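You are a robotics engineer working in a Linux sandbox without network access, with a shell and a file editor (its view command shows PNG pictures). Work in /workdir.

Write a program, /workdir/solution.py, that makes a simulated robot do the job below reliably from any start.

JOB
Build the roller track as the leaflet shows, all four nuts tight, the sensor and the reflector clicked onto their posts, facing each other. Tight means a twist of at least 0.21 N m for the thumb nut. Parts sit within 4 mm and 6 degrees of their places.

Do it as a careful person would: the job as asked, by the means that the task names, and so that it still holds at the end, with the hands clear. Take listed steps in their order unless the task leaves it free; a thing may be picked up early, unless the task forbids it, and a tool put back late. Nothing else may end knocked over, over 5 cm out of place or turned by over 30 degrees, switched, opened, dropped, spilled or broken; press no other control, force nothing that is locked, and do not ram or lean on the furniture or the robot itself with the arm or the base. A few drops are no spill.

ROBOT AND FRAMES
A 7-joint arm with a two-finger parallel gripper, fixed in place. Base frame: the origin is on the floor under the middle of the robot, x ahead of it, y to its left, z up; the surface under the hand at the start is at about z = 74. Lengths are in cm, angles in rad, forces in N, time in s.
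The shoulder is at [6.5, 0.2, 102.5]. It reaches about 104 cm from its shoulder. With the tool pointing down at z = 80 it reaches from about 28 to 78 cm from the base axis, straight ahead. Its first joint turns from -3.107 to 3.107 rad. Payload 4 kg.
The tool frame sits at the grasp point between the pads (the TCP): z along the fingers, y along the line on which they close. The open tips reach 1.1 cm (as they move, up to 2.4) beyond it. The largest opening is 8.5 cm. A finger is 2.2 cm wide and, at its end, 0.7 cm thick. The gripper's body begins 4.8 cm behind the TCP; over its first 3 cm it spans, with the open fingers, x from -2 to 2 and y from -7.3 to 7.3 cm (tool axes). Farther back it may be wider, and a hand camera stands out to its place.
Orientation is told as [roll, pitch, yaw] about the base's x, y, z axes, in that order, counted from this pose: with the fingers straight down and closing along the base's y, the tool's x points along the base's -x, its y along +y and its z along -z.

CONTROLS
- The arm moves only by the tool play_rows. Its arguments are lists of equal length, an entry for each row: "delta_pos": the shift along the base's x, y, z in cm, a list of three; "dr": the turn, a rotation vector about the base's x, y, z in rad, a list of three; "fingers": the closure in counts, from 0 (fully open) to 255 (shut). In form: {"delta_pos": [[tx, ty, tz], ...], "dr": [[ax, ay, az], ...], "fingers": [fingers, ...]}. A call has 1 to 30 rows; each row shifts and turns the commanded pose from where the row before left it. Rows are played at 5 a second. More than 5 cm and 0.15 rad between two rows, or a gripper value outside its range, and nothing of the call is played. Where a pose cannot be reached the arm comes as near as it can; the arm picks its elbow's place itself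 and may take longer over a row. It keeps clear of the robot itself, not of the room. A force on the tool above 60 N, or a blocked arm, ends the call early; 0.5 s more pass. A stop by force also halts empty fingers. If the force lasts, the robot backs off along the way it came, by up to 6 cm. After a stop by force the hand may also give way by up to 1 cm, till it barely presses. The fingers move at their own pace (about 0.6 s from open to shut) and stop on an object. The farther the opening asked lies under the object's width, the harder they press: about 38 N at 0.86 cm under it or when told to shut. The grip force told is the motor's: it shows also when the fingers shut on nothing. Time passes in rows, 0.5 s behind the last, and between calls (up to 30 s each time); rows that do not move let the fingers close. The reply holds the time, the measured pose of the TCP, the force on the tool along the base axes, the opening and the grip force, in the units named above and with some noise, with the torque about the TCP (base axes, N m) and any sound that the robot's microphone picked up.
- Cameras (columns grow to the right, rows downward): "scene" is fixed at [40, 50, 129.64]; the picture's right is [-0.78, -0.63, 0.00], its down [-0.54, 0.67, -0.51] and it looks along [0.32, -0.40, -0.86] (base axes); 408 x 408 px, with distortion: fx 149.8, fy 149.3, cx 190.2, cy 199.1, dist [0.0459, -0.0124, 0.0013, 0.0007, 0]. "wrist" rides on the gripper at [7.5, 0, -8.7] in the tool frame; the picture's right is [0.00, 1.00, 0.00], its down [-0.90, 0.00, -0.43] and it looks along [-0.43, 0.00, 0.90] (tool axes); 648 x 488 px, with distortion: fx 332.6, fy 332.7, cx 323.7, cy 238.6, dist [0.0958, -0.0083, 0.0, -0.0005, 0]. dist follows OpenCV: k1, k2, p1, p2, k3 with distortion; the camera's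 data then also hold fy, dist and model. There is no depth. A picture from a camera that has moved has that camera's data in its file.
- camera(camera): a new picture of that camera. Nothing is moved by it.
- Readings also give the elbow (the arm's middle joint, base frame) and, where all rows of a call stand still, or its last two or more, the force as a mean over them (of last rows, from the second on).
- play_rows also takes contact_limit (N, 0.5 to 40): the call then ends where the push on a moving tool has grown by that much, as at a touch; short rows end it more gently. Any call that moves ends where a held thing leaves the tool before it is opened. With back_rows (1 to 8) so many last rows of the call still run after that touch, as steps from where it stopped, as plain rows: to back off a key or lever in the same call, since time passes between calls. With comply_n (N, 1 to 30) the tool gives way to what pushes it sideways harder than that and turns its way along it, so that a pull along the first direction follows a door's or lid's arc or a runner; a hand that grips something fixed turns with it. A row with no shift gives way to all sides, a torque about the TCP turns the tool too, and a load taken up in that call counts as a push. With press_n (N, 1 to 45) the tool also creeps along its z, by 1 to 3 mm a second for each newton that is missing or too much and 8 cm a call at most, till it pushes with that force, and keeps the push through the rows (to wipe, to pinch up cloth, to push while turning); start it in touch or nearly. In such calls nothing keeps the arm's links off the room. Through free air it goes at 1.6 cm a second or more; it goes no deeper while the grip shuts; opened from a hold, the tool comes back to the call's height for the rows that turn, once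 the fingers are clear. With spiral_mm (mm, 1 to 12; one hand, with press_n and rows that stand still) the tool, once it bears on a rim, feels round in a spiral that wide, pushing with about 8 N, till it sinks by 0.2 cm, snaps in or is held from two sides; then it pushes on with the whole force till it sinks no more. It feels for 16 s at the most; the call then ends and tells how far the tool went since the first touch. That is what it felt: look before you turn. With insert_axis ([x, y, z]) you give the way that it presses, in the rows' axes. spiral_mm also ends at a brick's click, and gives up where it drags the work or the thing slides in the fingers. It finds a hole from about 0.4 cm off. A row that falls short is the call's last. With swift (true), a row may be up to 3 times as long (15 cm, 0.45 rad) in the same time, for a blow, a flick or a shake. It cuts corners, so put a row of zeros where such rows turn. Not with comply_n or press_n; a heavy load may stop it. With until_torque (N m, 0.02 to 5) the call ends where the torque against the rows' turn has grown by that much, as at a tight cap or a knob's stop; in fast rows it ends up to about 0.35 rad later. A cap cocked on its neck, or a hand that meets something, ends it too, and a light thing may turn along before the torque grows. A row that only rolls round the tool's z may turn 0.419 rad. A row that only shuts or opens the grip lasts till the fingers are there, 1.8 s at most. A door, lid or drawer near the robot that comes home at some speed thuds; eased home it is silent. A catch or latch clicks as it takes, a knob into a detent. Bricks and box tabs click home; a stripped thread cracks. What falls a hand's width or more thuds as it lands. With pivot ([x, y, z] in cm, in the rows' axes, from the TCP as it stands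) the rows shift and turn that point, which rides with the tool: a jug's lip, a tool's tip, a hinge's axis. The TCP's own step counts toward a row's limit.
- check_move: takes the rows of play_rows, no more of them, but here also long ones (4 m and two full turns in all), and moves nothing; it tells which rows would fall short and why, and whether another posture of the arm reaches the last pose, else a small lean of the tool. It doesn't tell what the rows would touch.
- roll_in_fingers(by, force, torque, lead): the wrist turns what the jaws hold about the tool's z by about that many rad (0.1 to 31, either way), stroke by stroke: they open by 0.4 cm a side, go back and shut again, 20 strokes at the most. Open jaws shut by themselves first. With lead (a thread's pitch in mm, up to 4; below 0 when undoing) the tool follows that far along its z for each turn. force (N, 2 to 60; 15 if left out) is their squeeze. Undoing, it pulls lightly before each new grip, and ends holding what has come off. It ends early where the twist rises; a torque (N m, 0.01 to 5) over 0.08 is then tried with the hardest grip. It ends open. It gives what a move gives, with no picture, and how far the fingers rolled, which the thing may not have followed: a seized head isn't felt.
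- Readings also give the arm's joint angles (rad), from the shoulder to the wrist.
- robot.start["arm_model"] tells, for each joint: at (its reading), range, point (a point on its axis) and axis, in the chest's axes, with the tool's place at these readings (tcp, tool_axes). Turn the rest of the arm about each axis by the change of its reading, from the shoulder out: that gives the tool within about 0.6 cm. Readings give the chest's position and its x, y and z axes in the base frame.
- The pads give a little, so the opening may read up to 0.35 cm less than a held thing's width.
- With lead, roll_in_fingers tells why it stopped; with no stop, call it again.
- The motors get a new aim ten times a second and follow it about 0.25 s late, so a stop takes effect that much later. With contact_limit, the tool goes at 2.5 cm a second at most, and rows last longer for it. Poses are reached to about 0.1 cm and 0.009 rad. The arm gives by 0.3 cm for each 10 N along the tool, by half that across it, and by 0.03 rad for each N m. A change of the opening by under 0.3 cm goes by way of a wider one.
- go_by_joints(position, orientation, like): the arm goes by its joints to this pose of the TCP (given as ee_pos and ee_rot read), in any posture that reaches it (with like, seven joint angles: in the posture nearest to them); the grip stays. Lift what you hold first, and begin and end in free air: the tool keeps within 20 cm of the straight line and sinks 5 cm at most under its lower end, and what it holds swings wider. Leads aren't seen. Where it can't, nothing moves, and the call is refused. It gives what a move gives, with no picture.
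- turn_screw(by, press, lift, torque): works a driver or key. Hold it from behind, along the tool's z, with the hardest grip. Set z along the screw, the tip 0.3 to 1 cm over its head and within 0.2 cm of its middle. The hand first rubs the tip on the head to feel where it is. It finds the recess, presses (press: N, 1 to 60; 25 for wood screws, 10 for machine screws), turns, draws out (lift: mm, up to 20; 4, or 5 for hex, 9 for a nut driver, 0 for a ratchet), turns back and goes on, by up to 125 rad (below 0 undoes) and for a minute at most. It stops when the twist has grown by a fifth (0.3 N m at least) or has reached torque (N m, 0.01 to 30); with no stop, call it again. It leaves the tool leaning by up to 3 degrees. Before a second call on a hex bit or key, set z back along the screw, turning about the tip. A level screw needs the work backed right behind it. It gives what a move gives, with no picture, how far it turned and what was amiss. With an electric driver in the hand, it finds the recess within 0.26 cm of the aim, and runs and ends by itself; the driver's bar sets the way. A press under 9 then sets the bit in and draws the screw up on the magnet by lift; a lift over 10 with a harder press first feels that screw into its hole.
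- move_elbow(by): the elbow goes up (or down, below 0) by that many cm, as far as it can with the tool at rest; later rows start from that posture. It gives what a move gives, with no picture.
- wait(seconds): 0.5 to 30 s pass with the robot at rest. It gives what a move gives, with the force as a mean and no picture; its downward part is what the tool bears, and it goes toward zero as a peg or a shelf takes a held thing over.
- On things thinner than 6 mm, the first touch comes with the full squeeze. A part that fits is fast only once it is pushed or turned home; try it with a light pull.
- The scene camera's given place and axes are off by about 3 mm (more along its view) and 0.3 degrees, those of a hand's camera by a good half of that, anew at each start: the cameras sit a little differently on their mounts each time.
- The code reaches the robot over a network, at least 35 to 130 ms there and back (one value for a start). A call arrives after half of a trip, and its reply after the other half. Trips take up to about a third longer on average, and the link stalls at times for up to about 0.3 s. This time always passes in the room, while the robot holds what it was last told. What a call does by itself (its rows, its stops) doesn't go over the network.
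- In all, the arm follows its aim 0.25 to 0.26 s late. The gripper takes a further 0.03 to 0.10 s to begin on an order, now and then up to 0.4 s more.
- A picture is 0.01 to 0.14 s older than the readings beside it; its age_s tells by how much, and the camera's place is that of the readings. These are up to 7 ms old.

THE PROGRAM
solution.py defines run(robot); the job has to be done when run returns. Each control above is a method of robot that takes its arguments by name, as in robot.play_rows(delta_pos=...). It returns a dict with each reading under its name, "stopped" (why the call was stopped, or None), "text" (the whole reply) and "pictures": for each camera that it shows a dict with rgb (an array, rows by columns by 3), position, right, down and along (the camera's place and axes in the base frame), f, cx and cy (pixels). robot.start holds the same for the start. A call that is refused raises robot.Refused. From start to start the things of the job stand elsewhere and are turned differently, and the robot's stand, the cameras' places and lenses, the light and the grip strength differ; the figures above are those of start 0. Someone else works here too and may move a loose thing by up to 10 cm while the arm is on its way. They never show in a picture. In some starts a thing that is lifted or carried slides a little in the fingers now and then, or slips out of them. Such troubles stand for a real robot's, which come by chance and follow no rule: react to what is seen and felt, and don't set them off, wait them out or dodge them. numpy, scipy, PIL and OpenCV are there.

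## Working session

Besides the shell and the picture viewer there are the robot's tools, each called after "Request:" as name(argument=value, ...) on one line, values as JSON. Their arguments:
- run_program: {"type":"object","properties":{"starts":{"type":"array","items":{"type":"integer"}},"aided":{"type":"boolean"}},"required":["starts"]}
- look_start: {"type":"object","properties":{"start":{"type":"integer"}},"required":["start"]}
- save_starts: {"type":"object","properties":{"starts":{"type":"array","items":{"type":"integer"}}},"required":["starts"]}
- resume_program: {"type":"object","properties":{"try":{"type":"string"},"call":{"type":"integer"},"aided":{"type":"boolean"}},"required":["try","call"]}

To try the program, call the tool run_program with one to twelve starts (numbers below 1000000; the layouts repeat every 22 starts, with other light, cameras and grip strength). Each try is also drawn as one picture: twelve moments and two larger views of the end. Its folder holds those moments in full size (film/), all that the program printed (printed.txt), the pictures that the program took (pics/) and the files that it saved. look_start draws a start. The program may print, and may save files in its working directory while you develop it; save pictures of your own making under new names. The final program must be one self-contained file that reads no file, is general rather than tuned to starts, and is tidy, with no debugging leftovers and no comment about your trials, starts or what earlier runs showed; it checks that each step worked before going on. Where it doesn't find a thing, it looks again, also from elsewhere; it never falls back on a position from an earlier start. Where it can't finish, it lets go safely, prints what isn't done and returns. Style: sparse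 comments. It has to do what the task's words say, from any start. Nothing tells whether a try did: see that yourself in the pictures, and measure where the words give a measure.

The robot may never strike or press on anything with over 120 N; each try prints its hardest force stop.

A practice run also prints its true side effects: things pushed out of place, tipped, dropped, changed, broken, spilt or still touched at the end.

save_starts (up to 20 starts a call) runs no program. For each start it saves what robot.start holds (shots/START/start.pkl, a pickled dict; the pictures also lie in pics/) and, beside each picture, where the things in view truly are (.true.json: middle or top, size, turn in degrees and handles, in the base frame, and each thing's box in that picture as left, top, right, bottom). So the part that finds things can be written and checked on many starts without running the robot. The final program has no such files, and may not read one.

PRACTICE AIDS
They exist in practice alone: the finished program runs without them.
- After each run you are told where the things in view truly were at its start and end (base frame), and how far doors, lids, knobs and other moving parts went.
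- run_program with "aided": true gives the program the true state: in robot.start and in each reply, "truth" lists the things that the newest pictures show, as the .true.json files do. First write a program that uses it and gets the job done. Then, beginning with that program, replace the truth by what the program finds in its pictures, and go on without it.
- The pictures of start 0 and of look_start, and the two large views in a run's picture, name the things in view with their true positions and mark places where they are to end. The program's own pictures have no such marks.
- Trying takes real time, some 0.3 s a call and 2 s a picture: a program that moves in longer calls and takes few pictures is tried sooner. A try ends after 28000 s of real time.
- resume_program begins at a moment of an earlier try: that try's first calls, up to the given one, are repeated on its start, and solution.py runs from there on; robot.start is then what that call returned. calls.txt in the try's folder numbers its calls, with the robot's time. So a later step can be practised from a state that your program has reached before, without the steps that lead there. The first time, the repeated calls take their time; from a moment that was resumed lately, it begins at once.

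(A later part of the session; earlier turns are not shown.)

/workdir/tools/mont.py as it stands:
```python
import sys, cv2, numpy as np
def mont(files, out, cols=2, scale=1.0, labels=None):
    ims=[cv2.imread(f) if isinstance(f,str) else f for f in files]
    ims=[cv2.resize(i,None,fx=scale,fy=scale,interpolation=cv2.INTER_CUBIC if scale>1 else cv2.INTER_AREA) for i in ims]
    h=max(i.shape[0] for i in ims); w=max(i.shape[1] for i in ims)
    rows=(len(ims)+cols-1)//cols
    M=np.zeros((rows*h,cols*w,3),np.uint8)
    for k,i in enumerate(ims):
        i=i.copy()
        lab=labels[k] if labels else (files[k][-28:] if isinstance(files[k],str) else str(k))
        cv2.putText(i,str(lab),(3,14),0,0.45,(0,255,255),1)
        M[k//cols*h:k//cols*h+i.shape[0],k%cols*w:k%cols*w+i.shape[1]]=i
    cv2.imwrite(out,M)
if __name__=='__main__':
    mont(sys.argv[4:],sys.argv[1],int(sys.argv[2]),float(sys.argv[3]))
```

Request:
run_program(starts=[0])

```text
start 0: the program ran to its end; ended at 97 s after 94 calls; force stops 0; side effects: none; picture: runs/005_start0/film.png
truly, at the start (base frame, cm): track frame middle [51.1, 6.2, 78.4], turned -87.0 degrees; steel roller middle [30.8, -4.7, 75.2], turned -78.0 degrees; steel roller middle [40.9, -24.6, 76.4], turned -97.0 degrees; steel roller middle [51.9, -25.9, 76.4], turned -97.0 degrees; steel roller middle [62.0, -34.2, 76.3], turned 85.0 degrees; brake roller middle [46.4, -25.2, 76.4], turned -97.0 degrees; steel roller middle [70.2, -12.4, 75.2], turned -91.0 degrees; guide rail middle [49.5, 29.4, 75.1], turned 0.0 degrees; guide rail middle [59.2, 39.0, 75.1], turned -5.0 degrees; end stop middle [32.3, 17.2, 76.7], turned 6.0 degrees; thumb nut middle [56.8, 46.7, 74.9], turned 158.0 degrees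; thumb nut middle [45.1, 54.0, 74.9], turned -35.0 degrees; thumb nut middle [64.9, 45.4, 74.9], turned -116.0 degrees; thumb nut middle [73.9, 31.2, 74.9], turned 51.0 degrees; light sensor middle [34.3, 38.0, 76.1], turned -78.0 degrees; reflector middle [37.5, 47.5, 76.1], turned 155.0 degrees
truly, at the end (base frame, cm): track frame middle [51.1, 6.2, 78.4], turned -87.0 degrees; steel roller middle [30.8, -4.7, 75.2], turned -78.0 degrees; steel roller middle [40.9, -24.6, 76.4], turned -97.0 degrees; steel roller middle [51.9, -25.9, 76.4], turned -97.0 degrees; steel roller middle [62.0, -34.2, 76.3], turned 85.0 degrees; brake roller middle [46.4, -25.2, 76.4], turned -97.0 degrees; steel roller middle [70.2, -12.4, 75.2], turned -91.0 degrees; guide rail middle [49.5, 29.4, 75.1], turned 0.0 degrees; guide rail middle [59.2, 39.0, 75.1], turned -5.0 degrees; end stop middle [32.3, 17.2, 76.7], turned 6.0 degrees; thumb nut middle [56.8, 46.7, 74.9], turned 158.0 degrees; thumb nut middle [45.1, 54.0, 74.9], turned -35.0 degrees; thumb nut middle [64.9, 45.4, 74.9], turned -116.0 degrees; thumb nut middle [73.9, 31.2, 74.9], turned 51.0 degrees; light sensor middle [34.3, 38.0, 76.1], turned -78.0 degrees; reflector middle [37.5, 47.5, 76.1], turned 155.0 degrees
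he tool turned by [0.367, -0.367, 0.0] rad about the base axes)', 'pictures': {}}
[ 54.11   6.2  106.43] [53.72, 6.21, 106.48] [0.0, 0.101, 0.002] None [2.635, -0.812, 1.73, 1.182, 0.747, 1.806, 2.456]
[ 53.2    8.36 106.43] [53.57, 8.41, 106.48] [-0.003, 0.096, 0.796] None [2.71, -0.925, 1.499, 1.203, 0.97, 1.941, 3.056]
[ 51.1    9.21 106.43] [53.0, 8.62, 106.37] [-0.004, 0.093, 0.911] None [2.728, -1.025, 1.312, 1.237, 1.096, 2.047, 3.061]
[ 48.88   8.23 106.43] [52.83, 8.64, 106.27] [-0.004, 0.092, 0.919] None [2.724, -1.026, 1.311, 1.246, 1.096, 2.046, 3.063]
[ 48.12   6.62 106.43] [52.78, 8.72, 106.16] [-0.003, 0.092, 0.928] None [2.724, -1.028, 1.309, 1.251, 1.096, 2.044, 3.067]
[ 51.1    9.21 106.43] [52.62, 8.73, 106.18] [-0.014, 0.087, 0.935] None [2.723, -1.035, 1.285, 1.271, 1.112, 2.051, 3.056]
[ 54.11   6.2  106.43] [54.12, 6.24, 106.39] [0.005, 0.101, 0.0] None [2.639, -0.906, 1.566, 1.166, 0.873, 1.892, 2.375]
[ 53.4    4.26 106.43] [53.59, 4.11, 106.4] [-0.003, 0.099, -0.695] None [2.524, -0.817, 1.672, 1.23, 0.728, 1.756, 1.794]
[44.66 -4.   89.71] [44.62, -3.91, 89.53] [0.005, 0.003, -0.004] None [2.149, -1.026, 1.522, 1.951, 1.038, 1.414, 2.21]
[44.66 16.   89.71] [44.44, 15.86, 89.89] [-0.003, -0.002, 0.003] None [2.684, -0.956, 1.641, 1.864, 0.991, 1.351, 1.826]
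[62.66 16.   89.71] [62.94, 15.56, 89.62] [-0.004, -0.002, 0.003] None [2.878, -1.14, 1.782, 1.19, 1.096, 1.552, 2.271]
[62.66 -4.   89.71] [62.56, -3.49, 89.63] [0.005, 0.002, -0.004] None [2.492, -1.136, 1.728, 1.297, 1.107, 1.546, 2.531]
[60.    8.9  89.74] [60.92, 3.04, 90.04] [-0.002, -0.002, 0.808] None [2.662, -1.503, 1.096, 1.367, 1.6, 2.047, 3.054]
[40.    8.9  89.74] [39.69, 9.22, 89.29] [0.005, 0.0, 1.576] None [2.621, -1.436, 1.073, 2.072, 1.189, 1.927, 3.06]
[38.9  43.   85.74] [37.61, 29.95, 93.35] [0.004, -0.007, 1.529] None [3.063, -0.932, 1.611, 1.747, 0.941, 1.428, 3.058]
[36.   45.9  85.74] [37.64, 30.07, 93.24] [-0.004, -0.013, 1.529] None [3.063, -0.932, 1.611, 1.754, 0.948, 1.417, 3.053]
[33.13 43.41 85.74] [37.64, 30.06, 93.25] [0.003, -0.019, 1.538] None [3.056, -0.935, 1.604, 1.756, 0.946, 1.415, 3.063]
[30.39 17.47 90.62] [36.1, 27.85, 92.58] [0.0, -0.019, 1.782] None [3.061, -1.225, 1.265, 1.848, 1.15, 1.731, 3.063]
[32.3  19.13 90.62] [32.32, 19.2, 90.44] [-0.003, -0.005, 1.57] None [2.854, -1.197, 1.218, 2.133, 1.073, 1.646, 2.78]
[34.23 17.2  90.62] [34.2, 17.27, 90.57] [-0.003, 0.002, 0.002] None [2.698, -0.923, 1.459, 2.11, 0.951, 1.339, 1.513]
```

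```bash
cd /workdir; cat runs/005*/printed.txt
```

```text
s 0.0 [42.56, -2.32, 107.31] [0.0, 0.0, -0.002] [-0.2, 0.0, -0.4] 8.48 None
y+16 2.2 [42.62, 13.76, 107.5] [0.0, 0.0, 0.0] [0.6, 0.7, -0.2] 8.48 None
w 3.3 [42.62, 13.76, 107.5] [0.0, 0.0, -0.002] [-0.2, 0.5, -0.1] 8.48 None
w 4.4 [42.62, 13.76, 107.5] [0.0, 0.0, -0.002] [1.4, 0.6, 0.0] 8.48 None
w 5.4 [42.62, 13.76, 107.5] [0.0, 0.0, -0.002] [0.7, -0.3, -0.8] 8.48 None
y-16 7.6 [42.67, -2.36, 107.44] [0.0, 0.0, -0.002] [0.8, 0.1, -0.6] 8.48 None
zero 9.2 [42.67, -2.36, 107.44] [0.0, 0.0, -0.002] [0.9, 0.2, 0.2] 8.48 None
zero 9.9 [42.67, -2.36, 107.44] [0.0, 0.0, -0.002] [-0.3, 1.1, -0.1] 8.48 None
zero 10.8 [42.67, -2.36, 107.44] [0.0, 0.0, -0.002] [-0.3, -0.2, 0.5] 8.48 None
x+16 12.3 [58.7, -2.45, 107.12] [0.0, 0.002, 0.0] [0.2, -0.3, 0.4] 8.48 None
x-16 13.7 [42.65, -2.45, 107.19] [-0.002, -0.007, -0.002] [-0.2, 0.7, 0.9] 8.48 None
w 15.3 [42.65, -2.46, 107.19] [0.0, 0.0, 0.0] [0.6, -0.1, 0.4] 8.48 None
x+.05 16.1 [42.65, -2.46, 107.19] [0.0, 0.0, -0.002] [-0.3, 0.4, 0.3] 8.48 None
x+.05 16.9 [42.74, -2.38, 107.2] [0.0, 0.0, -0.002] [-0.2, 0.2, 0.7] 8.48 None
x+.05 17.7 [42.76, -2.22, 107.2] [0.0, 0.0, 0.0] [0.3, 0.3, 0.3] 8.48 None
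x+.05 18.5 [42.76, -2.24, 107.21] [0.0, 0.0, -0.002] [-0.5, 1.0, -0.3] 8.48 None
x+.05 19.3 [42.83, -2.32, 107.21] [0.0, 0.0, -0.002] [-0.1, 0.5, 0.0] 8.48 None
y+.02 20.1 [42.83, -2.31, 107.2] [0.0, 0.0, -0.002] [-0.1, 0.1, 0.2] 8.48 None
y+.02 20.9 [42.83, -2.31, 107.21] [0.0, 0.0, -0.002] [-0.6, 1.1, -1.1] 8.48 None
y+.02 21.7 [42.83, -2.31, 107.21] [0.0, 0.0, -0.002] [0.9, -0.2, 0.2] 8.48 None
rz 22.5 [42.75, -2.23, 107.21] [0.0, 0.0, 0.0] [0.0, -0.6, 0.8] 8.48 None
rz 23.3 [42.75, -2.23, 107.22] [0.0, 0.0, 0.009] [0.1, 0.2, 0.1] 8.48 None
rz 24.1 [42.75, -2.24, 107.21] [0.0, 0.0, 0.009] [-0.5, -0.1, -0.6] 8.48 None
g30 25.1 [42.78, -2.27, 107.22] [0.0, 0.0, 0.009] [-0.3, 0.2, 0.5] 7.51 None
g60 26.1 [42.78, -2.27, 107.23] [0.0, 0.0, 0.009] [-0.1, -0.2, -0.5] 6.53 None
g90 27.1 [42.78, -2.27, 107.22] [0.0, 0.0, 0.009] [-0.2, 0.6, 0.4] 5.51 None
g120 28.1 [42.78, -2.27, 107.22] [0.0, 0.0, 0.009] [-0.3, 1.2, 0.5] 4.5 None
g150 29.1 [42.78, -2.27, 107.23] [0.0, 0.0, 0.009] [0.3, 0.0, -0.1] 3.51 None
g180 30.1 [42.78, -2.27, 107.22] [0.0, 0.0, 0.009] [0.0, 0.6, 0.4] 2.52 None
g210 31.1 [42.78, -2.27, 107.22] [0.0, 0.0, 0.009] [-0.4, 0.9, -0.9] 1.52 None
g240 32.1 [42.78, -2.27, 107.22] [0.0, 0.0, 0.009] [-0.1, 0.7, 0.4] 0.45 None
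g255 33.1 [42.78, -2.27, 107.22] [0.0, 0.0, 0.009] [0.4, 0.1, -0.4] 0.0 None
g0 34.5 [42.78, -2.27, 107.22] [0.0, 0.0, 0.009] [-0.1, -0.8, 0.0] 8.51 None
{'stopped': None, 'text': 'would fall short: row 1 (row 1: joint 7 at its end (1 is at the shoulder); short by 5.9 cm and 0.0 rad; no clear posture reaches the last pose from here; it does with the tool turned by [0.367, -0.367, 0.0] rad about the base axes)', 'would fall short': 'row 1 (row 1: joint 7 at its end (1 is at the shoulder); short by 5.9 cm and 0.0 rad; no clear posture reaches the last pose from here; it does with the tool turned by [0.367, -0.367, 0.0] rad about the base axes)', 'pictures': {}}
[ 54.11   6.2  106.43] [53.72, 6.21, 106.48] [0.0, 0.101, 0.002] None [2.635, -0.812, 1.73, 1.182, 0.747, 1.806, 2.456]
[ 53.2    8.36 106.43] [53.57, 8.41, 106.48] [-0.003, 0.096, 0.796] None [2.71, -0.925, 1.499, 1.203, 0.97, 1.941, 3.056]
[ 51.1    9.21 106.43] [53.0, 8.62, 106.37] [-0.004, 0.093, 0.911] None [2.728, -1.025, 1.312, 1.237, 1.096, 2.047, 3.061]
[ 48.88   8.23 106.43] [52.83, 8.64, 106.27] [-0.004, 0.092, 0.919] None [2.724, -1.026, 1.311, 1.246, 1.096, 2.046, 3.063]
[ 48.12   6.62 106.43] [52.78, 8.72, 106.16] [-0.003, 0.092, 0.928] None [2.724, -1.028, 1.309, 1.251, 1.096, 2.044, 3.067]
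[ 51.1    9.21 106.43] [52.62, 8.73, 106.18] [-0.014, 0.087, 0.935] None [2.723, -1.035, 1.285, 1.271, 1.112, 2.051, 3.056]
[ 54.11   6.2  106.43] [54.12, 6.24, 106.39] [0.005, 0.101, 0.0] None [2.639, -0.906, 1.566, 1.166, 0.873, 1.892, 2.375]
[ 53.4    4.26 106.43] [53.59, 4.11, 106.4] [-0.003, 0.099, -0.695] None [2.524, -0.817, 1.672, 1.23, 0.728, 1.756, 1.794]
[44.66 -4.   89.71] [44.62, -3.91, 89.53] [0.005, 0.003, -0.004] None [2.149, -1.026, 1.522, 1.951, 1.038, 1.414, 2.21]
[44.66 16.   89.71] [44.44, 15.86, 89.89] [-0.003, -0.002, 0.003] None [2.684, -0.956, 1.641, 1.864, 0.991, 1.351, 1.826]
[62.66 16.   89.71] [62.94, 15.56, 89.62] [-0.004, -0.002, 0.003] None [2.878, -1.14, 1.782, 1.19, 1.096, 1.552, 2.271]
[62.66 -4.   89.71] [62.56, -3.49, 89.63] [0.005, 0.002, -0.004] None [2.492, -1.136, 1.728, 1.297, 1.107, 1.546, 2.531]
[60.    8.9  89.74] [60.92, 3.04, 90.04] [-0.002, -0.002, 0.808] None [2.662, -1.503, 1.096, 1.367, 1.6, 2.047, 3.054]
[40.    8.9  89.74] [39.69, 9.22, 89.29] [0.005, 0.0, 1.576] None [2.621, -1.436, 1.073, 2.072, 1.189, 1.927, 3.06]
[38.9  43.   85.74] [37.61, 29.95, 93.35] [0.004, -0.007, 1.529] None [3.063, -0.932, 1.611, 1.747, 0.941, 1.428, 3.058]
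[36.   45.9  85.74] [37.64, 30.07, 93.24] [-0.004, -0.013, 1.529] None [3.063, -0.932, 1.611, 1.754, 0.948, 1.417, 3.053]
[33.13 43.41 85.74] [37.64, 30.06, 93.25] [0.003, -0.019, 1.538] None [3.056, -0.935, 1.604, 1.756, 0.946, 1.415, 3.063]
[30.39 17.47 90.62] [36.1, 27.85, 92.58] [0.0, -0.019, 1.782] None [3.061, -1.225, 1.265, 1.848, 1.15, 1.731, 3.063]
[32.3  19.13 90.62] [32.32, 19.2, 90.44] [-0.003, -0.005, 1.57] None [2.854, -1.197, 1.218, 2.133, 1.073, 1.646, 2.78]
[34.23 17.2  90.62] [34.2, 17.27, 90.57] [-0.003, 0.002, 0.002] None [2.698, -0.923, 1.459, 2.11, 0.951, 1.339, 1.513]
```

```bash
cd /workdir; cat > tools/geo.py <<'E'
import numpy as np, cv2, pickle
from scipy.spatial.transform import Rotation as Rot
R0=np.diag([-1.,1,-1])
def rpy2R(r): return Rot.from_euler('xyz',r).as_matrix()@R0
E
python3 - <<'E'
import sys; sys.path.insert(0,'tools')
from geo import *
S=pickle.load(open('runs/005_start0/shots.pkl','rb'))
cs=[];Rs=[]
for s in S:
    p=s['pictures']['wrist']; st=s['state']
    R=rpy2R(st['ee_rot']); C=np.c_[p['right'],p['down'],p['along']]
    cs.append(R.T@(p['position']-st['ee_pos'])); Rs.append(R.T@C)
print(np.mean(cs,0),np.std(cs,0)); print(np.mean(Rs,0),np.std(Rs,0))
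for s in (0,1,5,10):
    d=pickle.load(open(f'shots/{s}/start.pkl','rb')); m=d['arm_model']
    p=d['pictures']['wrist']; T=np.array(m['tool_axes']).T; C=np.c_[p['right'],p['down'],p['along']]
    print(T.T@(p['position']-d['ee_pos']), (T.T@C).round(4).tolist())
    # zero pose
    pts=np.array(m['point']); ax=np.array(m['axis']); tcp=np.array(m['tcp']); q=np.array(m['at'])
    for i in range(7):
        Q=Rot.from_rotvec(-ax[i]/np.linalg.norm(ax[i])*q[i]).as_matrix(); o=pts[i].copy()
        pts[i+1:]=(pts[i+1:]-o)@Q.T+o; ax[i+1:]=ax[i+1:]@Q.T; tcp=Q@(tcp-o)+o; T=Q@T
    print(pts.round(2).tolist(),ax.round(3).tolist(),tcp.round(2),T.round(3).tolist())
from mont import mont
ims=[s['pictures']['wrist']['rgb'][...,::-1] for s in S]
mont([ims[i] for i in (0,1,7,13,18,19)],'view/a.png',3,1,labels=(0,1,7,13,18,19))
E
```

```text
[ 7.50322766  0.0442757  -8.66925681] [0.04218909 0.0207374  0.00898237]
[[ 8.34456896e-04 -9.02887529e-01 -4.29846494e-01]
 [ 9.99992705e-01  4.01055722e-04  1.07794317e-03]
 [-8.01237300e-04 -4.29835621e-01  9.02897607e-01]] [[7.16218702e-04 3.97351247e-04 7.94780088e-04]
 [3.66226554e-05 6.54721258e-04 7.27054702e-04]
 [6.98466058e-04 7.94552154e-04 3.87784578e-04]]
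[ 7.515694  0.0156   -8.643758] [[0.0005, -0.9031, -0.4293], [1.0, 0.0004, 0.0004], [-0.0002, -0.4293, 0.9031]]
[[6.0, 0.0, -12.84], [6.0, -0.54, 0.0], [6.0, -1.18, 21.03], [6.0, -0.54, 42.08], [6.0, 0.1, 62.92], [6.0, 0.12, 73.52], [6.0, 0.14, 90.27]] [[0.0, 0.0, 1.0], [0.0, 1.0, 0.0], [-0.0, 0.0, -1.0], [-0.0, 1.0, 0.0], [0.0, -0.0, -1.0], [-0.0, 1.0, -0.0], [-0.0, 0.0, -1.0]] [  6.     0.14 104.47] [[-1.0, 0.0, 0.0], [-0.0, -1.0, -0.0], [0.0, -0.0, 1.0]]
[ 7.517395 -0.048909 -8.652271] [[-0.0009, -0.9031, -0.4294], [1.0, -0.0007, -0.0007], [0.0004, -0.4294, 0.9031]]
[[6.0, 0.0, -12.84], [6.0, -0.54, 0.0], [6.0, -1.17, 21.04], [5.99, -0.54, 42.07], [5.99, 0.1, 62.92], [5.99, 0.12, 73.52], [5.99, 0.13, 90.27]] [[0.0, 0.0, 1.0], [0.0, 1.0, 0.0], [-0.0, -0.0, -1.0], [0.0, 1.0, -0.0], [0.0, -0.0, -1.0], [-0.0, 1.0, -0.0], [0.0, 0.0, -1.0]] [  5.99   0.13 104.47] [[-1.0, 0.0, -0.0], [-0.0, -1.0, -0.0], [-0.0, -0.0, 1.0]]
[ 7.44748   0.060854 -8.682157] [[-0.0001, -0.9033, -0.429], [1.0, -0.0001, -0.0003], [0.0002, -0.429, 0.9033]]
[[6.0, 0.0, -12.84], [6.0, -0.53, 0.0], [6.0, -1.17, 21.03], [6.0, -0.54, 42.08], [6.0, 0.1, 62.92], [6.0, 0.12, 73.51], [6.0, 0.14, 90.26]] [[0.0, 0.0, 1.0], [0.0, 1.0, 0.0], [-0.0, -0.0, -1.0], [0.0, 1.0, -0.0], [0.0, -0.0, -1.0], [0.0, 1.0, -0.0], [-0.0, -0.0, -1.0]] [  6.01   0.15 104.46] [[-1.0, -0.0, 0.0], [0.0, -1.0, 0.0], [0.0, 0.0, 1.0]]
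[ 7.568277 -0.011181 -8.63151 ] [[0.0006, -0.9028, -0.4302], [1.0, -0.0002, 0.002], [-0.002, -0.4302, 0.9028]]
[[6.0, 0.0, -12.84], [6.0, -0.54, -0.0], [6.0, -1.18, 21.04], [6.0, -0.54, 42.08], [6.0, 0.1, 62.92], [6.0, 0.12, 73.51], [6.01, 0.14, 90.26]] [[0.0, 0.0, 1.0], [-0.0, 1.0, 0.0], [0.0, -0.0, -1.0], [-0.0, 1.0, -0.0], [-0.0, -0.0, -1.0], [-0.0, 1.0, -0.0], [-0.0, -0.0, -1.0]] [  6.01   0.14 104.46] [[-1.0, 0.0, 0.0], [-0.0, -1.0, 0.0], [0.0, 0.0, 1.0]]
```

View /workdir/view/a.png

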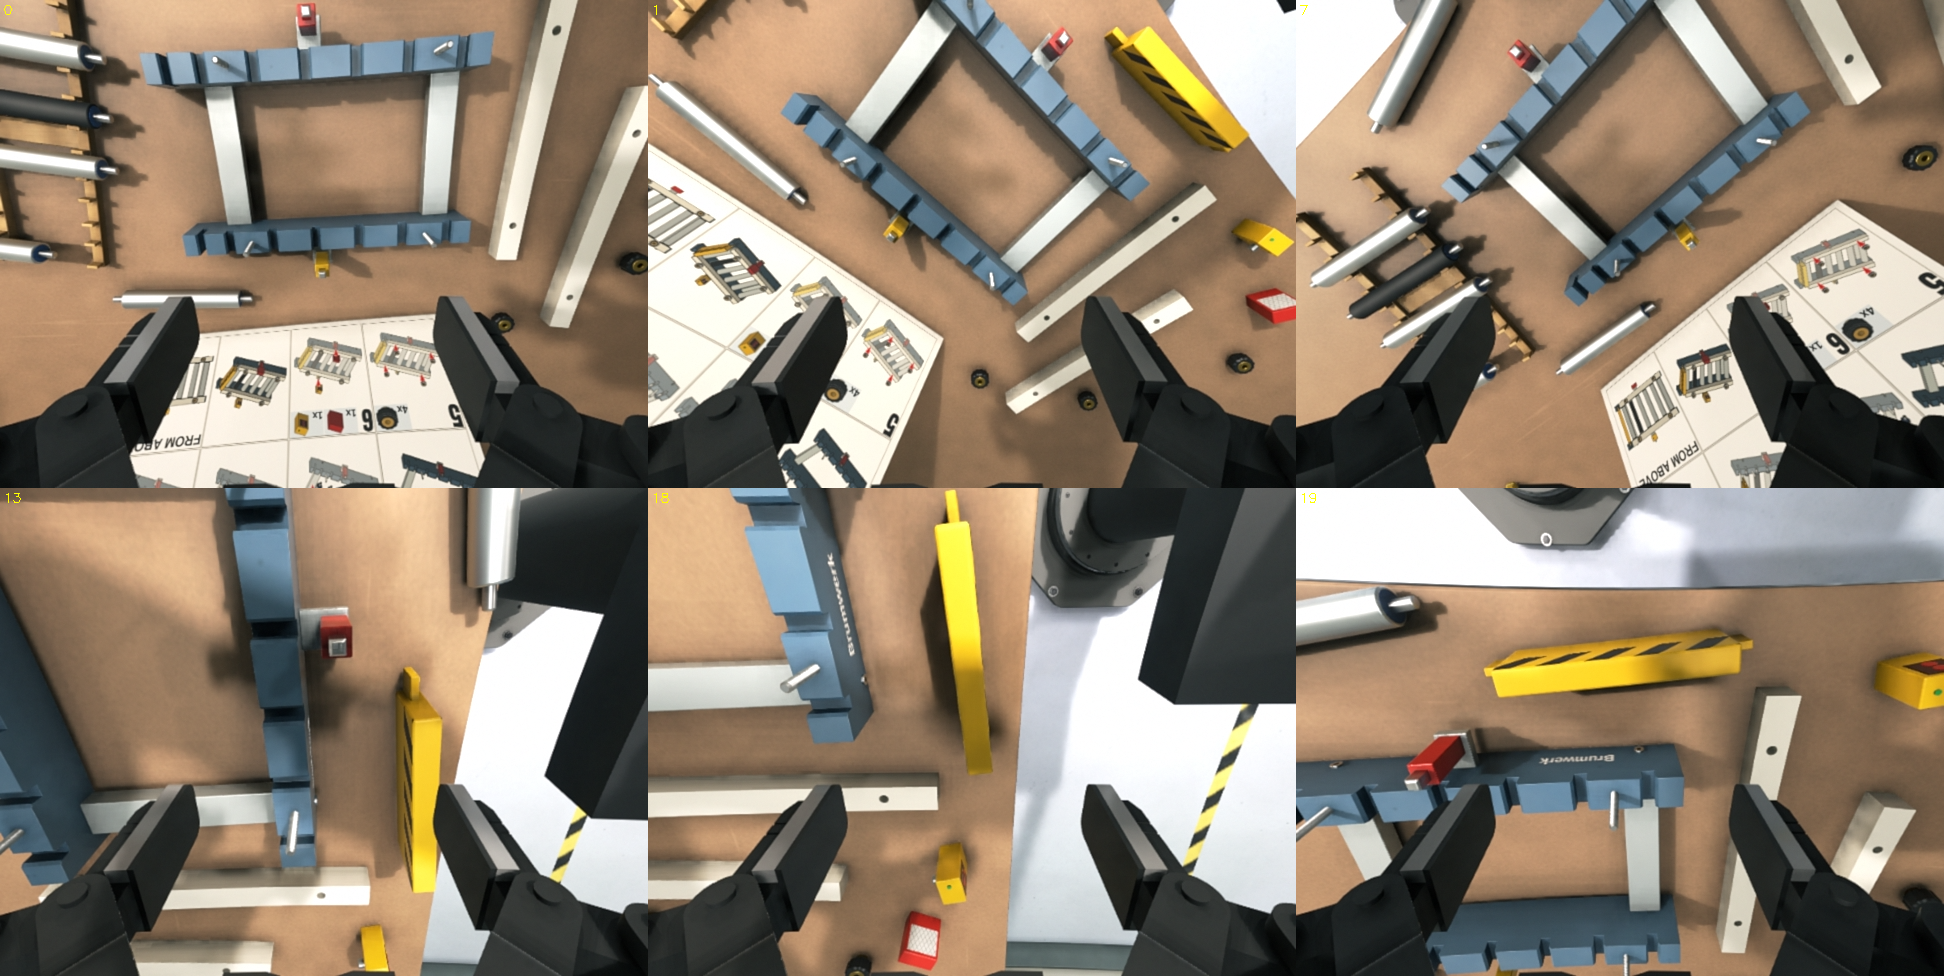

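```bash
cd /workdir; cat > tools/base1.py <<'E'
import numpy as np, pickle, time, cv2
from scipy.spatial.transform import Rotation as Rot
R0=np.diag([-1.,1,-1])
def rpy2R(r): return Rot.from_euler('xyz',r).as_matrix()@R0
def rv(v): return Rot.from_rotvec(v).as_matrix()
def Rz(a): return rv([0,0,a])
def Ry(a): return rv([0,a,0])
def wrap(a): return (a+np.pi)%(2*np.pi)-np.pi
SH=np.array([6.,0,102.48]); L1,L2,L3=42.08,31.43,30.95
def ik(p,R):
    w=p-L3*R[:,2]-SH; d=np.linalg.norm(w)
    j1=np.arctan2(w[1],w[0])
    j4=np.arccos(np.clip((d*d-L1*L1-L2*L2)/(2*L1*L2),-1,1))
    j2=np.arctan2(np.hypot(w[0],w[1]),w[2])-np.arctan2(L2*np.sin(j4),L1+L2*np.cos(j4))
    W=(Rz(j1)@Ry(j2+j4)).T@R@np.diag([-1.,-1,1])
    a,b,c=Rot.from_matrix(W).as_euler('ZYZ')
    return np.array([j1,j2,0,j4,-a,b,-c]),d
CAM=np.array([7.5,0,-8.67]); ALONG=np.array([-0.43,0,0.903])
class Arm:
    def __init__(s,robot):
        s.r=robot; s.last=robot.start; s.g=0; s.shots=[]; s.sync()
    def sync(s):
        s.p=np.array(s.last['ee_pos']); s.R=rpy2R(s.last['ee_rot'])
    def jump(s,p,R):
        q,d=ik(p,R)
        s.last=s.r.go_by_joints(position=list(map(float,p)),orientation=Rot.from_matrix(R@R0).as_euler('xyz').tolist(),like=q.tolist())
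        s.p,s.R=np.array(p,float),R
        return s.last
    def go(s,p,R=None,g=None,step=4.5,**kw):
        if g is not None: s.g=g
        R=s.R if R is None else R; p=np.array(p,float)
        d=p-s.p; w=Rot.from_matrix(R@s.R.T).as_rotvec()
        n=int(max(1,np.ceil(np.linalg.norm(d)/step),np.ceil(np.linalg.norm(w)/0.14)))
        s.p,s.R=p,R
        for k in range(0,n,30):
            m=min(30,n-k)
            o=s.last=s.r.play_rows(delta_pos=[(d/n).tolist()]*m,dr=[(w/n).tolist()]*m,fingers=[s.g]*m,**kw)
            if o['stopped']: s.sync(); break
        return o
    def shot(s,cam='wrist'):
        o=s.r.camera(camera=cam); o['state']={k:v for k,v in s.last.items() if k not in('truth','pictures')}; s.shots.append(o); return o
    def save(s,name='shots.pkl'): pickle.dump(s.shots,open(name,'wb'))
    def pr(s,t=''):
        o=s.last
        print(t,o['time'],'err',np.round(o['ee_pos']-s.p,2),np.round(Rot.from_matrix(rpy2R(o['ee_rot'])@s.R.T).as_rotvec(),3),'F',o['force'],'w',o['grip_width'],o['stopped'],o['joint angles'])
def lookat(a,pt,dist,yaw,pitch=0.,up=0.,jump=False):
    R=rpy2R([0,pitch,yaw])
    d=Rot.from_rotvec([0,up,0]).apply(ALONG)
    p=np.array(pt)-R@(CAM+d*dist)
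    if p[2]<85.5: print('low',p); p[2]=85.5
    (a.jump if jump else a.go)(p,R); a.pr(ik(p,R)[0].round(2))
    a.last=a.r.wait(seconds=0.5); a.shot()
E
cat tools/base1.py - > solution.py <<'E'
def run(robot):
    a=Arm(robot); pi=np.pi
    F=[51.1,6.2,78]
    lookat(a,F,38,pi,0.2,0.25,True)
    for yaw in (2.2,1.57,2.4,pi,-2.3,-1.57): lookat(a,F,38,yaw,0.2,0.25)
    for pt in ([42,-4,79],[42,16,79],[60,16,79],[60,-4,79]): lookat(a,pt,18,-1.57 if pt[1]<0 else -2.5,0,0.2)
    lookat(a,[60,-9,78],17,pi,0,-0.1)
    lookat(a,[42,-9,78],17,pi,0,-0.1)
    lookat(a,[39,6,80],17,pi,0,0)
    lookat(a,[46,-20,76],20,pi,0,0)
    a.go([36,42,95])
    for yaw in (pi,-2,-1): lookat(a,[36,43,76],20,yaw,0,0.)
    a.go([36,42,95])
    lookat(a,[36,43,76],20,2.0,0,0.,True)
    lookat(a,[34.3,38,76],17,2.0,-0.3,-0.2)
    lookat(a,[56.8,46.7,75],19,2.0,0,0.)
    lookat(a,[49.5,29.4,76],28,2.0,0.2,0.1)
    lookat(a,[32.3,17.2,77],22,pi,-0.2,0.)
    lookat(a,[32.3,17.2,77],22,2,-0.2,0.)
    a.save()
E
```

```text
(no output)
```

Request:
run_program(starts=[0,22])

```text
start 0: the program ran to its end; ended at 96 s after 74 calls; force stops 0; side effects: none; picture: runs/006_start0/film.png
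truly, at the start (base frame, cm): track frame middle [51.1, 6.2, 78.4], turned -87.0 degrees; steel roller middle [30.8, -4.7, 75.2], turned -78.0 degrees; steel roller middle [40.9, -24.6, 76.4], turned -97.0 degrees; steel roller middle [51.9, -25.9, 76.4], turned -97.0 degrees; steel roller middle [62.0, -34.2, 76.3], turned 85.0 degrees; brake roller middle [46.4, -25.2, 76.4], turned -97.0 degrees; steel roller middle [70.2, -12.4, 75.2], turned -91.0 degrees; guide rail middle [49.5, 29.4, 75.1], turned 0.0 degrees; guide rail middle [59.2, 39.0, 75.1], turned -5.0 degrees; end stop middle [32.3, 17.2, 76.7], turned 6.0 degrees; thumb nut middle [56.8, 46.7, 74.9], turned 158.0 degrees; thumb nut middle [45.1, 54.0, 74.9], turned -35.0 degrees; thumb nut middle [64.9, 45.4, 74.9], turned -116.0 degrees; thumb nut middle [73.9, 31.2, 74.9], turned 51.0 degrees; light sensor middle [34.3, 38.0, 76.1], turned -78.0 degrees; reflector middle [37.5, 47.5, 76.1], turned 155.0 degrees
truly, at the end (base frame, cm): track frame middle [51.1, 6.2, 78.4], turned -87.0 degrees; steel roller middle [30.8, -4.7, 75.2], turned -78.0 degrees; steel roller middle [40.9, -24.6, 76.4], turned -97.0 degrees; steel roller middle [51.9, -25.9, 76.4], turned -97.0 degrees; steel roller middle [62.0, -34.2, 76.3], turned 85.0 degrees; brake roller middle [46.4, -25.2, 76.4], turned -97.0 degrees; steel roller middle [70.2, -12.4, 75.2], turned -91.0 degrees; guide rail middle [49.5, 29.4, 75.1], turned 0.0 degrees; guide rail middle [59.2, 39.0, 75.1], turned -5.0 degrees; end stop middle [32.3, 17.2, 76.7], turned 6.0 degrees; thumb nut middle [56.8, 46.7, 74.9], turned 158.0 degrees; thumb nut middle [45.1, 54.0, 74.9], turned -35.0 degrees; thumb nut middle [64.9, 45.4, 74.9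], turned -116.0 degrees; thumb nut middle [73.9, 31.2, 74.9], turned 51.0 degrees; light sensor middle [34.3, 38.0, 76.1], turned -78.0 degrees; reflector middle [37.5, 47.5, 76.1], turned 155.0 degrees
, 0.0] w 8.48 None [0.15, 0.819, 0.588, 1.365, -0.473, 1.098, 0.508]
low [43.30602323 -9.         83.87452667]
[-0.24  0.44  0.    2.   -0.    0.7   0.24] 45.6 err [-0.28 -0.09 -0.09] [ 0.002 -0.004 -0.   ] F [-0.1, 0.2, 0.3] w 8.48 None [0.209, 0.489, 0.621, 2.023, -0.415, 0.752, 0.667]
[ 0.18  0.33  0.    2.14 -0.    0.67 -0.18] 48.2 err [0.25 0.01 0.26] [-0.002 -0.001  0.   ] F [0.1, 0.1, -0.7] w 8.48 None [0.693, 0.374, 0.663, 2.145, -0.344, 0.726, 0.197]
low [ 47.1  -20.    85.39]
[-0.45  0.57  0.    1.75 -0.    0.82  0.45] 51.4 err [ 0.17  0.18 -0.13] [ 0.005  0.002 -0.   ] F [-0.2, -0.3, -0.7] w 8.48 None [-0.061, 0.627, 0.597, 1.761, -0.44, 0.894, 0.852]
low [37.1  43.   85.39]
[ 0.94  0.71  0.    1.48  0.    0.96 -0.94] 58.9 err [-0.29 -0.18 -0.02] [ 0.002 -0.    -0.   ] F [0.9, 0.2, -0.3] w 8.48 None [1.253, 0.74, 0.531, 1.504, -0.415, 1.009, -0.614]
low [36.45776152 44.00022717 85.39      ]
[0.97 0.72 0.   1.46 0.   0.97 0.18] 62.5 err [-0.15  0.01  0.01] [-0.001  0.002  0.003] F [-0.3, -0.2, 0.3] w 8.48 None [1.098, 0.717, 0.23, 1.464, -0.185, 0.983, 0.326]
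low [35.40566746 43.92561808 85.39      ]
[ 0.98  0.7   0.    1.48 -0.    0.96  1.16] 65.9 err [-0.01 -0.13 -0.14] [-0.001 -0.003  0.001] F [-0.6, 0.2, -0.5] w 8.48 None [0.962, 0.702, -0.026, 1.491, 0.023, 0.948, 1.147]
low [36.45776152 41.99977283 85.39      ]
[ 0.94  0.68  0.    1.52  0.    0.94 -2.08] 78.7 err [-0.01  0.05  0.03] [-0.001  0.002  0.004] F [-0.1, 0.4, 0.9] w 8.48 None [0.942, 0.684, 0.005, 1.52, -0.005, 0.937, -2.075]
low [35.98439848 34.31952218 79.90080341]
[ 0.66  0.54  0.    1.87 -0.46  0.71 -1.45] 81.8 err [-0.1  -0.08 -0.31] [ 0.001 -0.004 -0.001] F [0.3, -0.3, -0.5] w 8.48 None [0.475, 0.564, -0.257, 1.874, -0.251, 0.653, -1.635]
low [57.07881838 46.09077072 83.487     ]
[ 0.73  1.11  0.    0.61 -0.    1.42 -1.88] 85.0 err [-0.06 -0.02 -0.31] [-0.004  0.004 -0.002] F [0.0, -0.1, -0.1] w 8.48 None [0.74, 1.117, 0.026, 0.604, -0.023, 1.426, -1.868]
[ 0.74  0.64  0.    1.32  0.2   1.24 -1.95] 87.8 err [-0.01  0.02 -0.02] [ 0.006 -0.003 -0.001] F [0.5, -0.3, 0.0] w 8.48 None [0.782, 0.639, 0.089, 1.33, 0.143, 1.229, -1.904]
[ 0.44  0.45  0.    1.91 -0.1   0.96 -0.37] 91.4 err [-0.11 -0.02 -0.04] [ 0.003  0.001 -0.   ] F [1.1, 0.2, 0.5] w 8.48 None [0.213, 0.475, -0.305, 1.909, 0.049, 0.953, -0.529]
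[ 0.25  0.3   0.    2.18 -0.3   0.72 -1.16] 95.0 err [-0.18 -0.1  -0.08] [0.    0.004 0.001] F [-0.3, 0.4, 0.0] w 8.48 None [0.18, 0.3, -0.079, 2.187, -0.271, 0.714, -1.185]

start 22: the program ran to its end; ended at 95 s after 74 calls; force stops 0; side effects: none; picture: runs/006_start22/film.png
truly, at the start (base frame, cm): track frame middle [51.1, 6.2, 78.4], turned -87.0 degrees; steel roller middle [30.8, -4.7, 75.2], turned -78.0 degrees; steel roller middle [40.9, -24.6, 76.4], turned -97.0 degrees; steel roller middle [51.9, -25.9, 76.4], turned -97.0 degrees; steel roller middle [62.0, -34.2, 76.3], turned 85.0 degrees; brake roller middle [46.4, -25.2, 76.4], turned -97.0 degrees; steel roller middle [70.2, -12.4, 75.2], turned -91.0 degrees; guide rail middle [49.5, 29.4, 75.1], turned 0.0 degrees; guide rail middle [59.2, 39.0, 75.1], turned -5.0 degrees; end stop middle [32.3, 17.2, 76.7], turned 6.0 degrees; thumb nut middle [56.8, 46.7, 74.9], turned 158.0 degrees; thumb nut middle [45.1, 54.0, 74.9], turned -35.0 degrees; thumb nut middle [64.9, 45.4, 74.9], turned -116.0 degrees; thumb nut middle [73.9, 31.2, 74.9], turned 51.0 degrees; light sensor middle [34.3, 38.0, 76.1], turned -78.0 degrees; reflector middle [37.5, 47.5, 76.1], turned 155.0 degrees
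truly, at the end (base frame, cm): track frame middle [51.1, 6.2, 78.4], turned -87.0 degrees; steel roller middle [30.8, -4.7, 75.2], turned -78.0 degrees; steel roller middle [40.9, -24.6, 76.4], turned -97.0 degrees; steel roller middle [51.9, -25.9, 76.4], turned -97.0 degrees; steel roller middle [62.0, -34.2, 76.3], turned 85.0 degrees; brake roller middle [46.4, -25.2, 76.4], turned -97.0 degrees; steel roller middle [70.2, -12.4, 75.2], turned -91.0 degrees; guide rail middle [49.5, 29.4, 75.1], turned 0.0 degrees; guide rail middle [59.2, 39.0, 75.1], turned -5.0 degrees; end stop middle [32.3, 17.2, 76.7], turned 6.0 degrees; thumb nut middle [56.8, 46.7, 74.9], turned 158.0 degrees; thumb nut middle [45.1, 54.0, 74.9], turned -35.0 degrees; thumb nut middle [64.9, 45.4, 74.9], turned -116.0 degrees; thumb nut middle [73.9, 31.2, 74.9], turned 51.0 degrees; light sensor middle [34.3, 38.0, 76.1], turned -78.0 degrees; reflector middle [37.5, 47.5, 76.1], turned 155.0 degrees
0.0, -0.5] w 8.52 None [0.168, 0.826, 0.628, 1.367, -0.504, 1.112, 0.532]
low [43.30602323 -9.         83.87452667]
[-0.24  0.44  0.    2.   -0.    0.7   0.24] 43.7 err [-0.03 -0.01  0.08] [ 0.003 -0.003  0.008] F [-0.2, -0.2, 1.1] w 8.52 None [0.241, 0.497, 0.667, 2.016, -0.445, 0.77, 0.7]
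[ 0.18  0.33  0.    2.14 -0.    0.67 -0.18] 46.2 err [-0.01  0.16 -0.07] [-0.003 -0.004  0.002] F [0.5, 0.5, 0.0] w 8.52 None [0.735, 0.386, 0.712, 2.157, -0.379, 0.719, 0.232]
low [ 47.1  -20.    85.39]
[-0.45  0.57  0.    1.75 -0.    0.82  0.45] 50.1 err [-0.04  0.07  0.1 ] [ 0.    -0.002  0.004] F [-0.3, 0.0, -0.1] w 8.52 None [-0.03, 0.63, 0.649, 1.772, -0.471, 0.901, 0.888]
low [37.1  43.   85.39]
[ 0.94  0.71  0.    1.48  0.    0.96 -0.94] 57.6 err [-0.02  0.06  0.03] [ 0.    -0.002  0.004] F [0.6, 0.4, 0.1] w 8.52 None [1.29, 0.761, 0.606, 1.491, -0.473, 1.037, -0.569]
low [36.45776152 44.00022717 85.39      ]
[0.97 0.72 0.   1.46 0.   0.97 0.18] 61.1 err [-0.03 -0.07  0.04] [-0.003 -0.001  0.005] F [0.9, 0.4, 0.4] w 8.52 None [1.14, 0.723, 0.302, 1.468, -0.236, 0.99, 0.37]
low [35.40566746 43.92561808 85.39      ]
[ 0.98  0.7   0.    1.48 -0.    0.96  1.16] 64.5 err [-0.02  0.01  0.04] [ 0.006 -0.001  0.001] F [0.0, -0.2, 0.1] w 8.52 None [1.004, 0.698, 0.044, 1.491, -0.035, 0.949, 1.192]
low [36.45776152 41.99977283 85.39      ]
[ 0.94  0.68  0.    1.52  0.    0.94 -2.08] 77.9 err [ 0.    0.05 -0.03] [0.    0.    0.003] F [-0.4, -0.5, -0.1] w 8.52 None [0.942, 0.684, 0.002, 1.522, 0.0, 0.934, -2.079]
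low [35.98439848 34.31952218 79.90080341]
[ 0.66  0.54  0.    1.87 -0.46  0.71 -1.45] 80.5 err [-0.    0.08  0.  ] [ 0.004 -0.004 -0.004] F [0.9, 0.8, -0.1] w 8.52 None [0.469, 0.56, -0.264, 1.868, -0.248, 0.66, -1.642]
low [57.07881838 46.09077072 83.487     ]
[ 0.73  1.11  0.    0.61 -0.    1.42 -1.88] 83.6 err [ 0.    0.05 -0.02] [-0.002  0.004  0.   ] F [-0.7, 0.7, -0.4] w 8.52 None [0.737, 1.117, 0.017, 0.597, -0.016, 1.431, -1.868]
[ 0.74  0.64  0.    1.32  0.2   1.24 -1.95] 86.5 err [ 0.08 -0.06  0.  ] [ 0.005 -0.002  0.003] F [0.3, -0.7, 0.7] w 8.52 None [0.771, 0.641, 0.075, 1.325, 0.152, 1.232, -1.904]
[ 0.44  0.45  0.    1.91 -0.1   0.96 -0.37] 90.0 err [-0.04 -0.07  0.05] [ 0.005 -0.003  0.003] F [-0.9, 0.2, -0.2] w 8.52 None [0.201, 0.473, -0.319, 1.909, 0.056, 0.951, -0.532]
[ 0.25  0.3   0.    2.18 -0.3   0.72 -1.16] 93.6 err [-0.09 -0.06 -0.03] [ 0.004 -0.004 -0.001] F [0.5, 0.0, -0.2] w 8.52 None [0.168, 0.297, -0.093, 2.19, -0.269, 0.705, -1.189]
```

```bash
cd /workdir; ls -l --time-style=full-iso runs/00[67]*/{printed.txt,solution.py,film.png};  cat runs/006*0/printed.txt
```

```text
-rw-r--r-- 1 agent agent 1221944 1970-01-01 00:00:00.000000000 +0000 runs/006_start0/film.png
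-rw-r--r-- 1 agent agent    4600 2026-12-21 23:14:48.527799777 +0000 runs/006_start0/printed.txt
-rw-r--r-- 1 agent agent    3336 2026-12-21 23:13:15.822446507 +0000 runs/006_start0/solution.py
-rw-r--r-- 1 agent agent 1209622 1970-01-01 00:00:00.000000000 +0000 runs/006_start22/film.png
-rw-r--r-- 1 agent agent    4591 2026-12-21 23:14:50.043799830 +0000 runs/006_start22/printed.txt
-rw-r--r-- 1 agent agent    3336 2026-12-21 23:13:16.059063864 +0000 runs/006_start22/solution.py
[ 0.19  0.08  0.    1.75  0.04  1.11 -0.2 ] 8.5 err [-0.04 -0.01  0.02] [ 0.002 -0.003 -0.   ] F [1.0, -0.6, 0.2] w 8.48 None [0.239, 0.073, 0.063, 1.758, 0.033, 1.11, -0.188]
[ 0.4   0.25  0.    1.54  0.2   1.31 -1.39] 11.7 err [-0.    0.07 -0.03] [-0.003  0.002 -0.003] F [-0.2, -0.7, 0.2] w 8.48 None [0.422, 0.257, 0.037, 1.534, 0.192, 1.312, -1.377]
[ 0.38  0.43  0.    1.28  0.19  1.51 -1.97] 14.5 err [-0.06  0.03  0.01] [ 0.001 -0.003  0.004] F [0.3, -0.2, -0.1] w 8.48 None [0.482, 0.424, 0.159, 1.292, 0.126, 1.494, -1.918]
[ 0.38  0.2   0.    1.61  0.19  1.25 -1.17] 17.5 err [-0.11  0.08 -0.05] [ 0.001 -0.002  0.004] F [0.8, 0.8, -0.5] w 8.48 None [0.384, 0.197, 0.012, 1.611, 0.187, 1.246, -1.162]
[ 0.19  0.08  0.    1.75  0.04  1.11 -0.2 ] 20.5 err [-0.1  -0.1  -0.03] [ 0.     0.003 -0.004] F [0.7, 0.4, 0.2] w 8.48 None [0.178, 0.079, -0.002, 1.752, 0.04, 1.117, -0.197]
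[-0.07  0.16  0.    1.66 -0.17  1.21  0.97] 23.7 err [-0.1  -0.05 -0.07] [-0.001 -0.002  0.005] F [-0.3, -0.1, -0.3] w 8.48 None [-0.058, 0.157, 0.026, 1.663, -0.175, 1.204, 0.983]
[-0.13  0.35  0.    1.4  -0.2   1.42  1.73] 26.7 err [-0.06 -0.26  0.01] [ 0.002 -0.002  0.003] F [0.3, 1.2, -0.1] w 8.48 None [-0.183, 0.353, -0.066, 1.4, -0.18, 1.415, 1.724]
[-0.2   0.37  0.    2.02 -0.    0.75  1.77] 29.5 err [-0.18 -0.19 -0.04] [0.005 0.    0.004] F [-0.5, -0.4, 0.6] w 8.48 None [-0.222, 0.37, -0.016, 2.023, 0.0, 0.752, 1.782]
[ 0.4   0.36  0.    2.03 -0.    0.75  0.24] 32.9 err [-0.21 -0.01 -0.23] [-0.006  0.    -0.001] F [-0.8, 0.7, 0.3] w 8.48 None [0.757, 0.384, 0.464, 2.051, -0.236, 0.761, 0.49]
[ 0.27  0.68  0.    1.44 -0.    1.02  0.37] 35.5 err [-0.17 -0.12 -0.03] [-0.005  0.003  0.001] F [0.8, 0.2, 0.4] w 8.48 None [0.522, 0.705, 0.442, 1.452, -0.319, 1.059, 0.628]
[-0.13  0.71  0.    1.39 -0.    1.05  1.7 ] 38.6 err [-0.3  -0.17  0.02] [ 0.002 -0.002  0.006] F [0.2, 0.8, -1.0] w 8.48 None [-0.031, 0.7, 0.187, 1.408, -0.14, 1.045, 1.822]
low [61.30602323 -9.         83.87452667]
[-0.16  0.77  0.    1.35 -0.    1.02  0.16] 42.9 err [ 0.14  0.05 -0.03] [ 0.    -0.002  0.002] F [0.1, 1.3, 0.0] w 8.48 None [0.15, 0.819, 0.588, 1.365, -0.473, 1.098, 0.508]
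low [43.30602323 -9.         83.87452667]
[-0.24  0.44  0.    2.   -0.    0.7   0.24] 45.6 err [-0.28 -0.09 -0.09] [ 0.002 -0.004 -0.   ] F [-0.1, 0.2, 0.3] w 8.48 None [0.209, 0.489, 0.621, 2.023, -0.415, 0.752, 0.667]
[ 0.18  0.33  0.    2.14 -0.    0.67 -0.18] 48.2 err [0.25 0.01 0.26] [-0.002 -0.001  0.   ] F [0.1, 0.1, -0.7] w 8.48 None [0.693, 0.374, 0.663, 2.145, -0.344, 0.726, 0.197]
low [ 47.1  -20.    85.39]
[-0.45  0.57  0.    1.75 -0.    0.82  0.45] 51.4 err [ 0.17  0.18 -0.13] [ 0.005  0.002 -0.   ] F [-0.2, -0.3, -0.7] w 8.48 None [-0.061, 0.627, 0.597, 1.761, -0.44, 0.894, 0.852]
low [37.1  43.   85.39]
[ 0.94  0.71  0.    1.48  0.    0.96 -0.94] 58.9 err [-0.29 -0.18 -0.02] [ 0.002 -0.    -0.   ] F [0.9, 0.2, -0.3] w 8.48 None [1.253, 0.74, 0.531, 1.504, -0.415, 1.009, -0.614]
low [36.45776152 44.00022717 85.39      ]
[0.97 0.72 0.   1.46 0.   0.97 0.18] 62.5 err [-0.15  0.01  0.01] [-0.001  0.002  0.003] F [-0.3, -0.2, 0.3] w 8.48 None [1.098, 0.717, 0.23, 1.464, -0.185, 0.983, 0.326]
low [35.40566746 43.92561808 85.39      ]
[ 0.98  0.7   0.    1.48 -0.    0.96  1.16] 65.9 err [-0.01 -0.13 -0.14] [-0.001 -0.003  0.001] F [-0.6, 0.2, -0.5] w 8.48 None [0.962, 0.702, -0.026, 1.491, 0.023, 0.948, 1.147]
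low [36.45776152 41.99977283 85.39      ]
[ 0.94  0.68  0.    1.52  0.    0.94 -2.08] 78.7 err [-0.01  0.05  0.03] [-0.001  0.002  0.004] F [-0.1, 0.4, 0.9] w 8.48 None [0.942, 0.684, 0.005, 1.52, -0.005, 0.937, -2.075]
low [35.98439848 34.31952218 79.90080341]
[ 0.66  0.54  0.    1.87 -0.46  0.71 -1.45] 81.8 err [-0.1  -0.08 -0.31] [ 0.001 -0.004 -0.001] F [0.3, -0.3, -0.5] w 8.48 None [0.475, 0.564, -0.257, 1.874, -0.251, 0.653, -1.635]
low [57.07881838 46.09077072 83.487     ]
[ 0.73  1.11  0.    0.61 -0.    1.42 -1.88] 85.0 err [-0.06 -0.02 -0.31] [-0.004  0.004 -0.002] F [0.0, -0.1, -0.1] w 8.48 None [0.74, 1.117, 0.026, 0.604, -0.023, 1.426, -1.868]
[ 0.74  0.64  0.    1.32  0.2   1.24 -1.95] 87.8 err [-0.01  0.02 -0.02] [ 0.006 -0.003 -0.001] F [0.5, -0.3, 0.0] w 8.48 None [0.782, 0.639, 0.089, 1.33, 0.143, 1.229, -1.904]
[ 0.44  0.45  0.    1.91 -0.1   0.96 -0.37] 91.4 err [-0.11 -0.02 -0.04] [ 0.003  0.001 -0.   ] F [1.1, 0.2, 0.5] w 8.48 None [0.213, 0.475, -0.305, 1.909, 0.049, 0.953, -0.529]
[ 0.25  0.3   0.    2.18 -0.3   0.72 -1.16] 95.0 err [-0.18 -0.1  -0.08] [0.    0.004 0.001] F [-0.3, 0.4, 0.0] w 8.48 None [0.18, 0.3, -0.079, 2.187, -0.271, 0.714, -1.185]
```

```bash
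cd /workdir; python3 - <<'E'
import sys; sys.path.insert(0,'tools')
from geo import *
S=pickle.load(open('runs/006_start0/shots.pkl','rb'))
from mont import mont
ims=[s['pictures']['wrist']['rgb'][...,::-1] for s in S]
I=(7,9,11,13,14,15,16,17,18,19,20,22)
mont([ims[i] for i in I],'view/a.png',3,1,labels=I)
E
```

```text
(no output)
```

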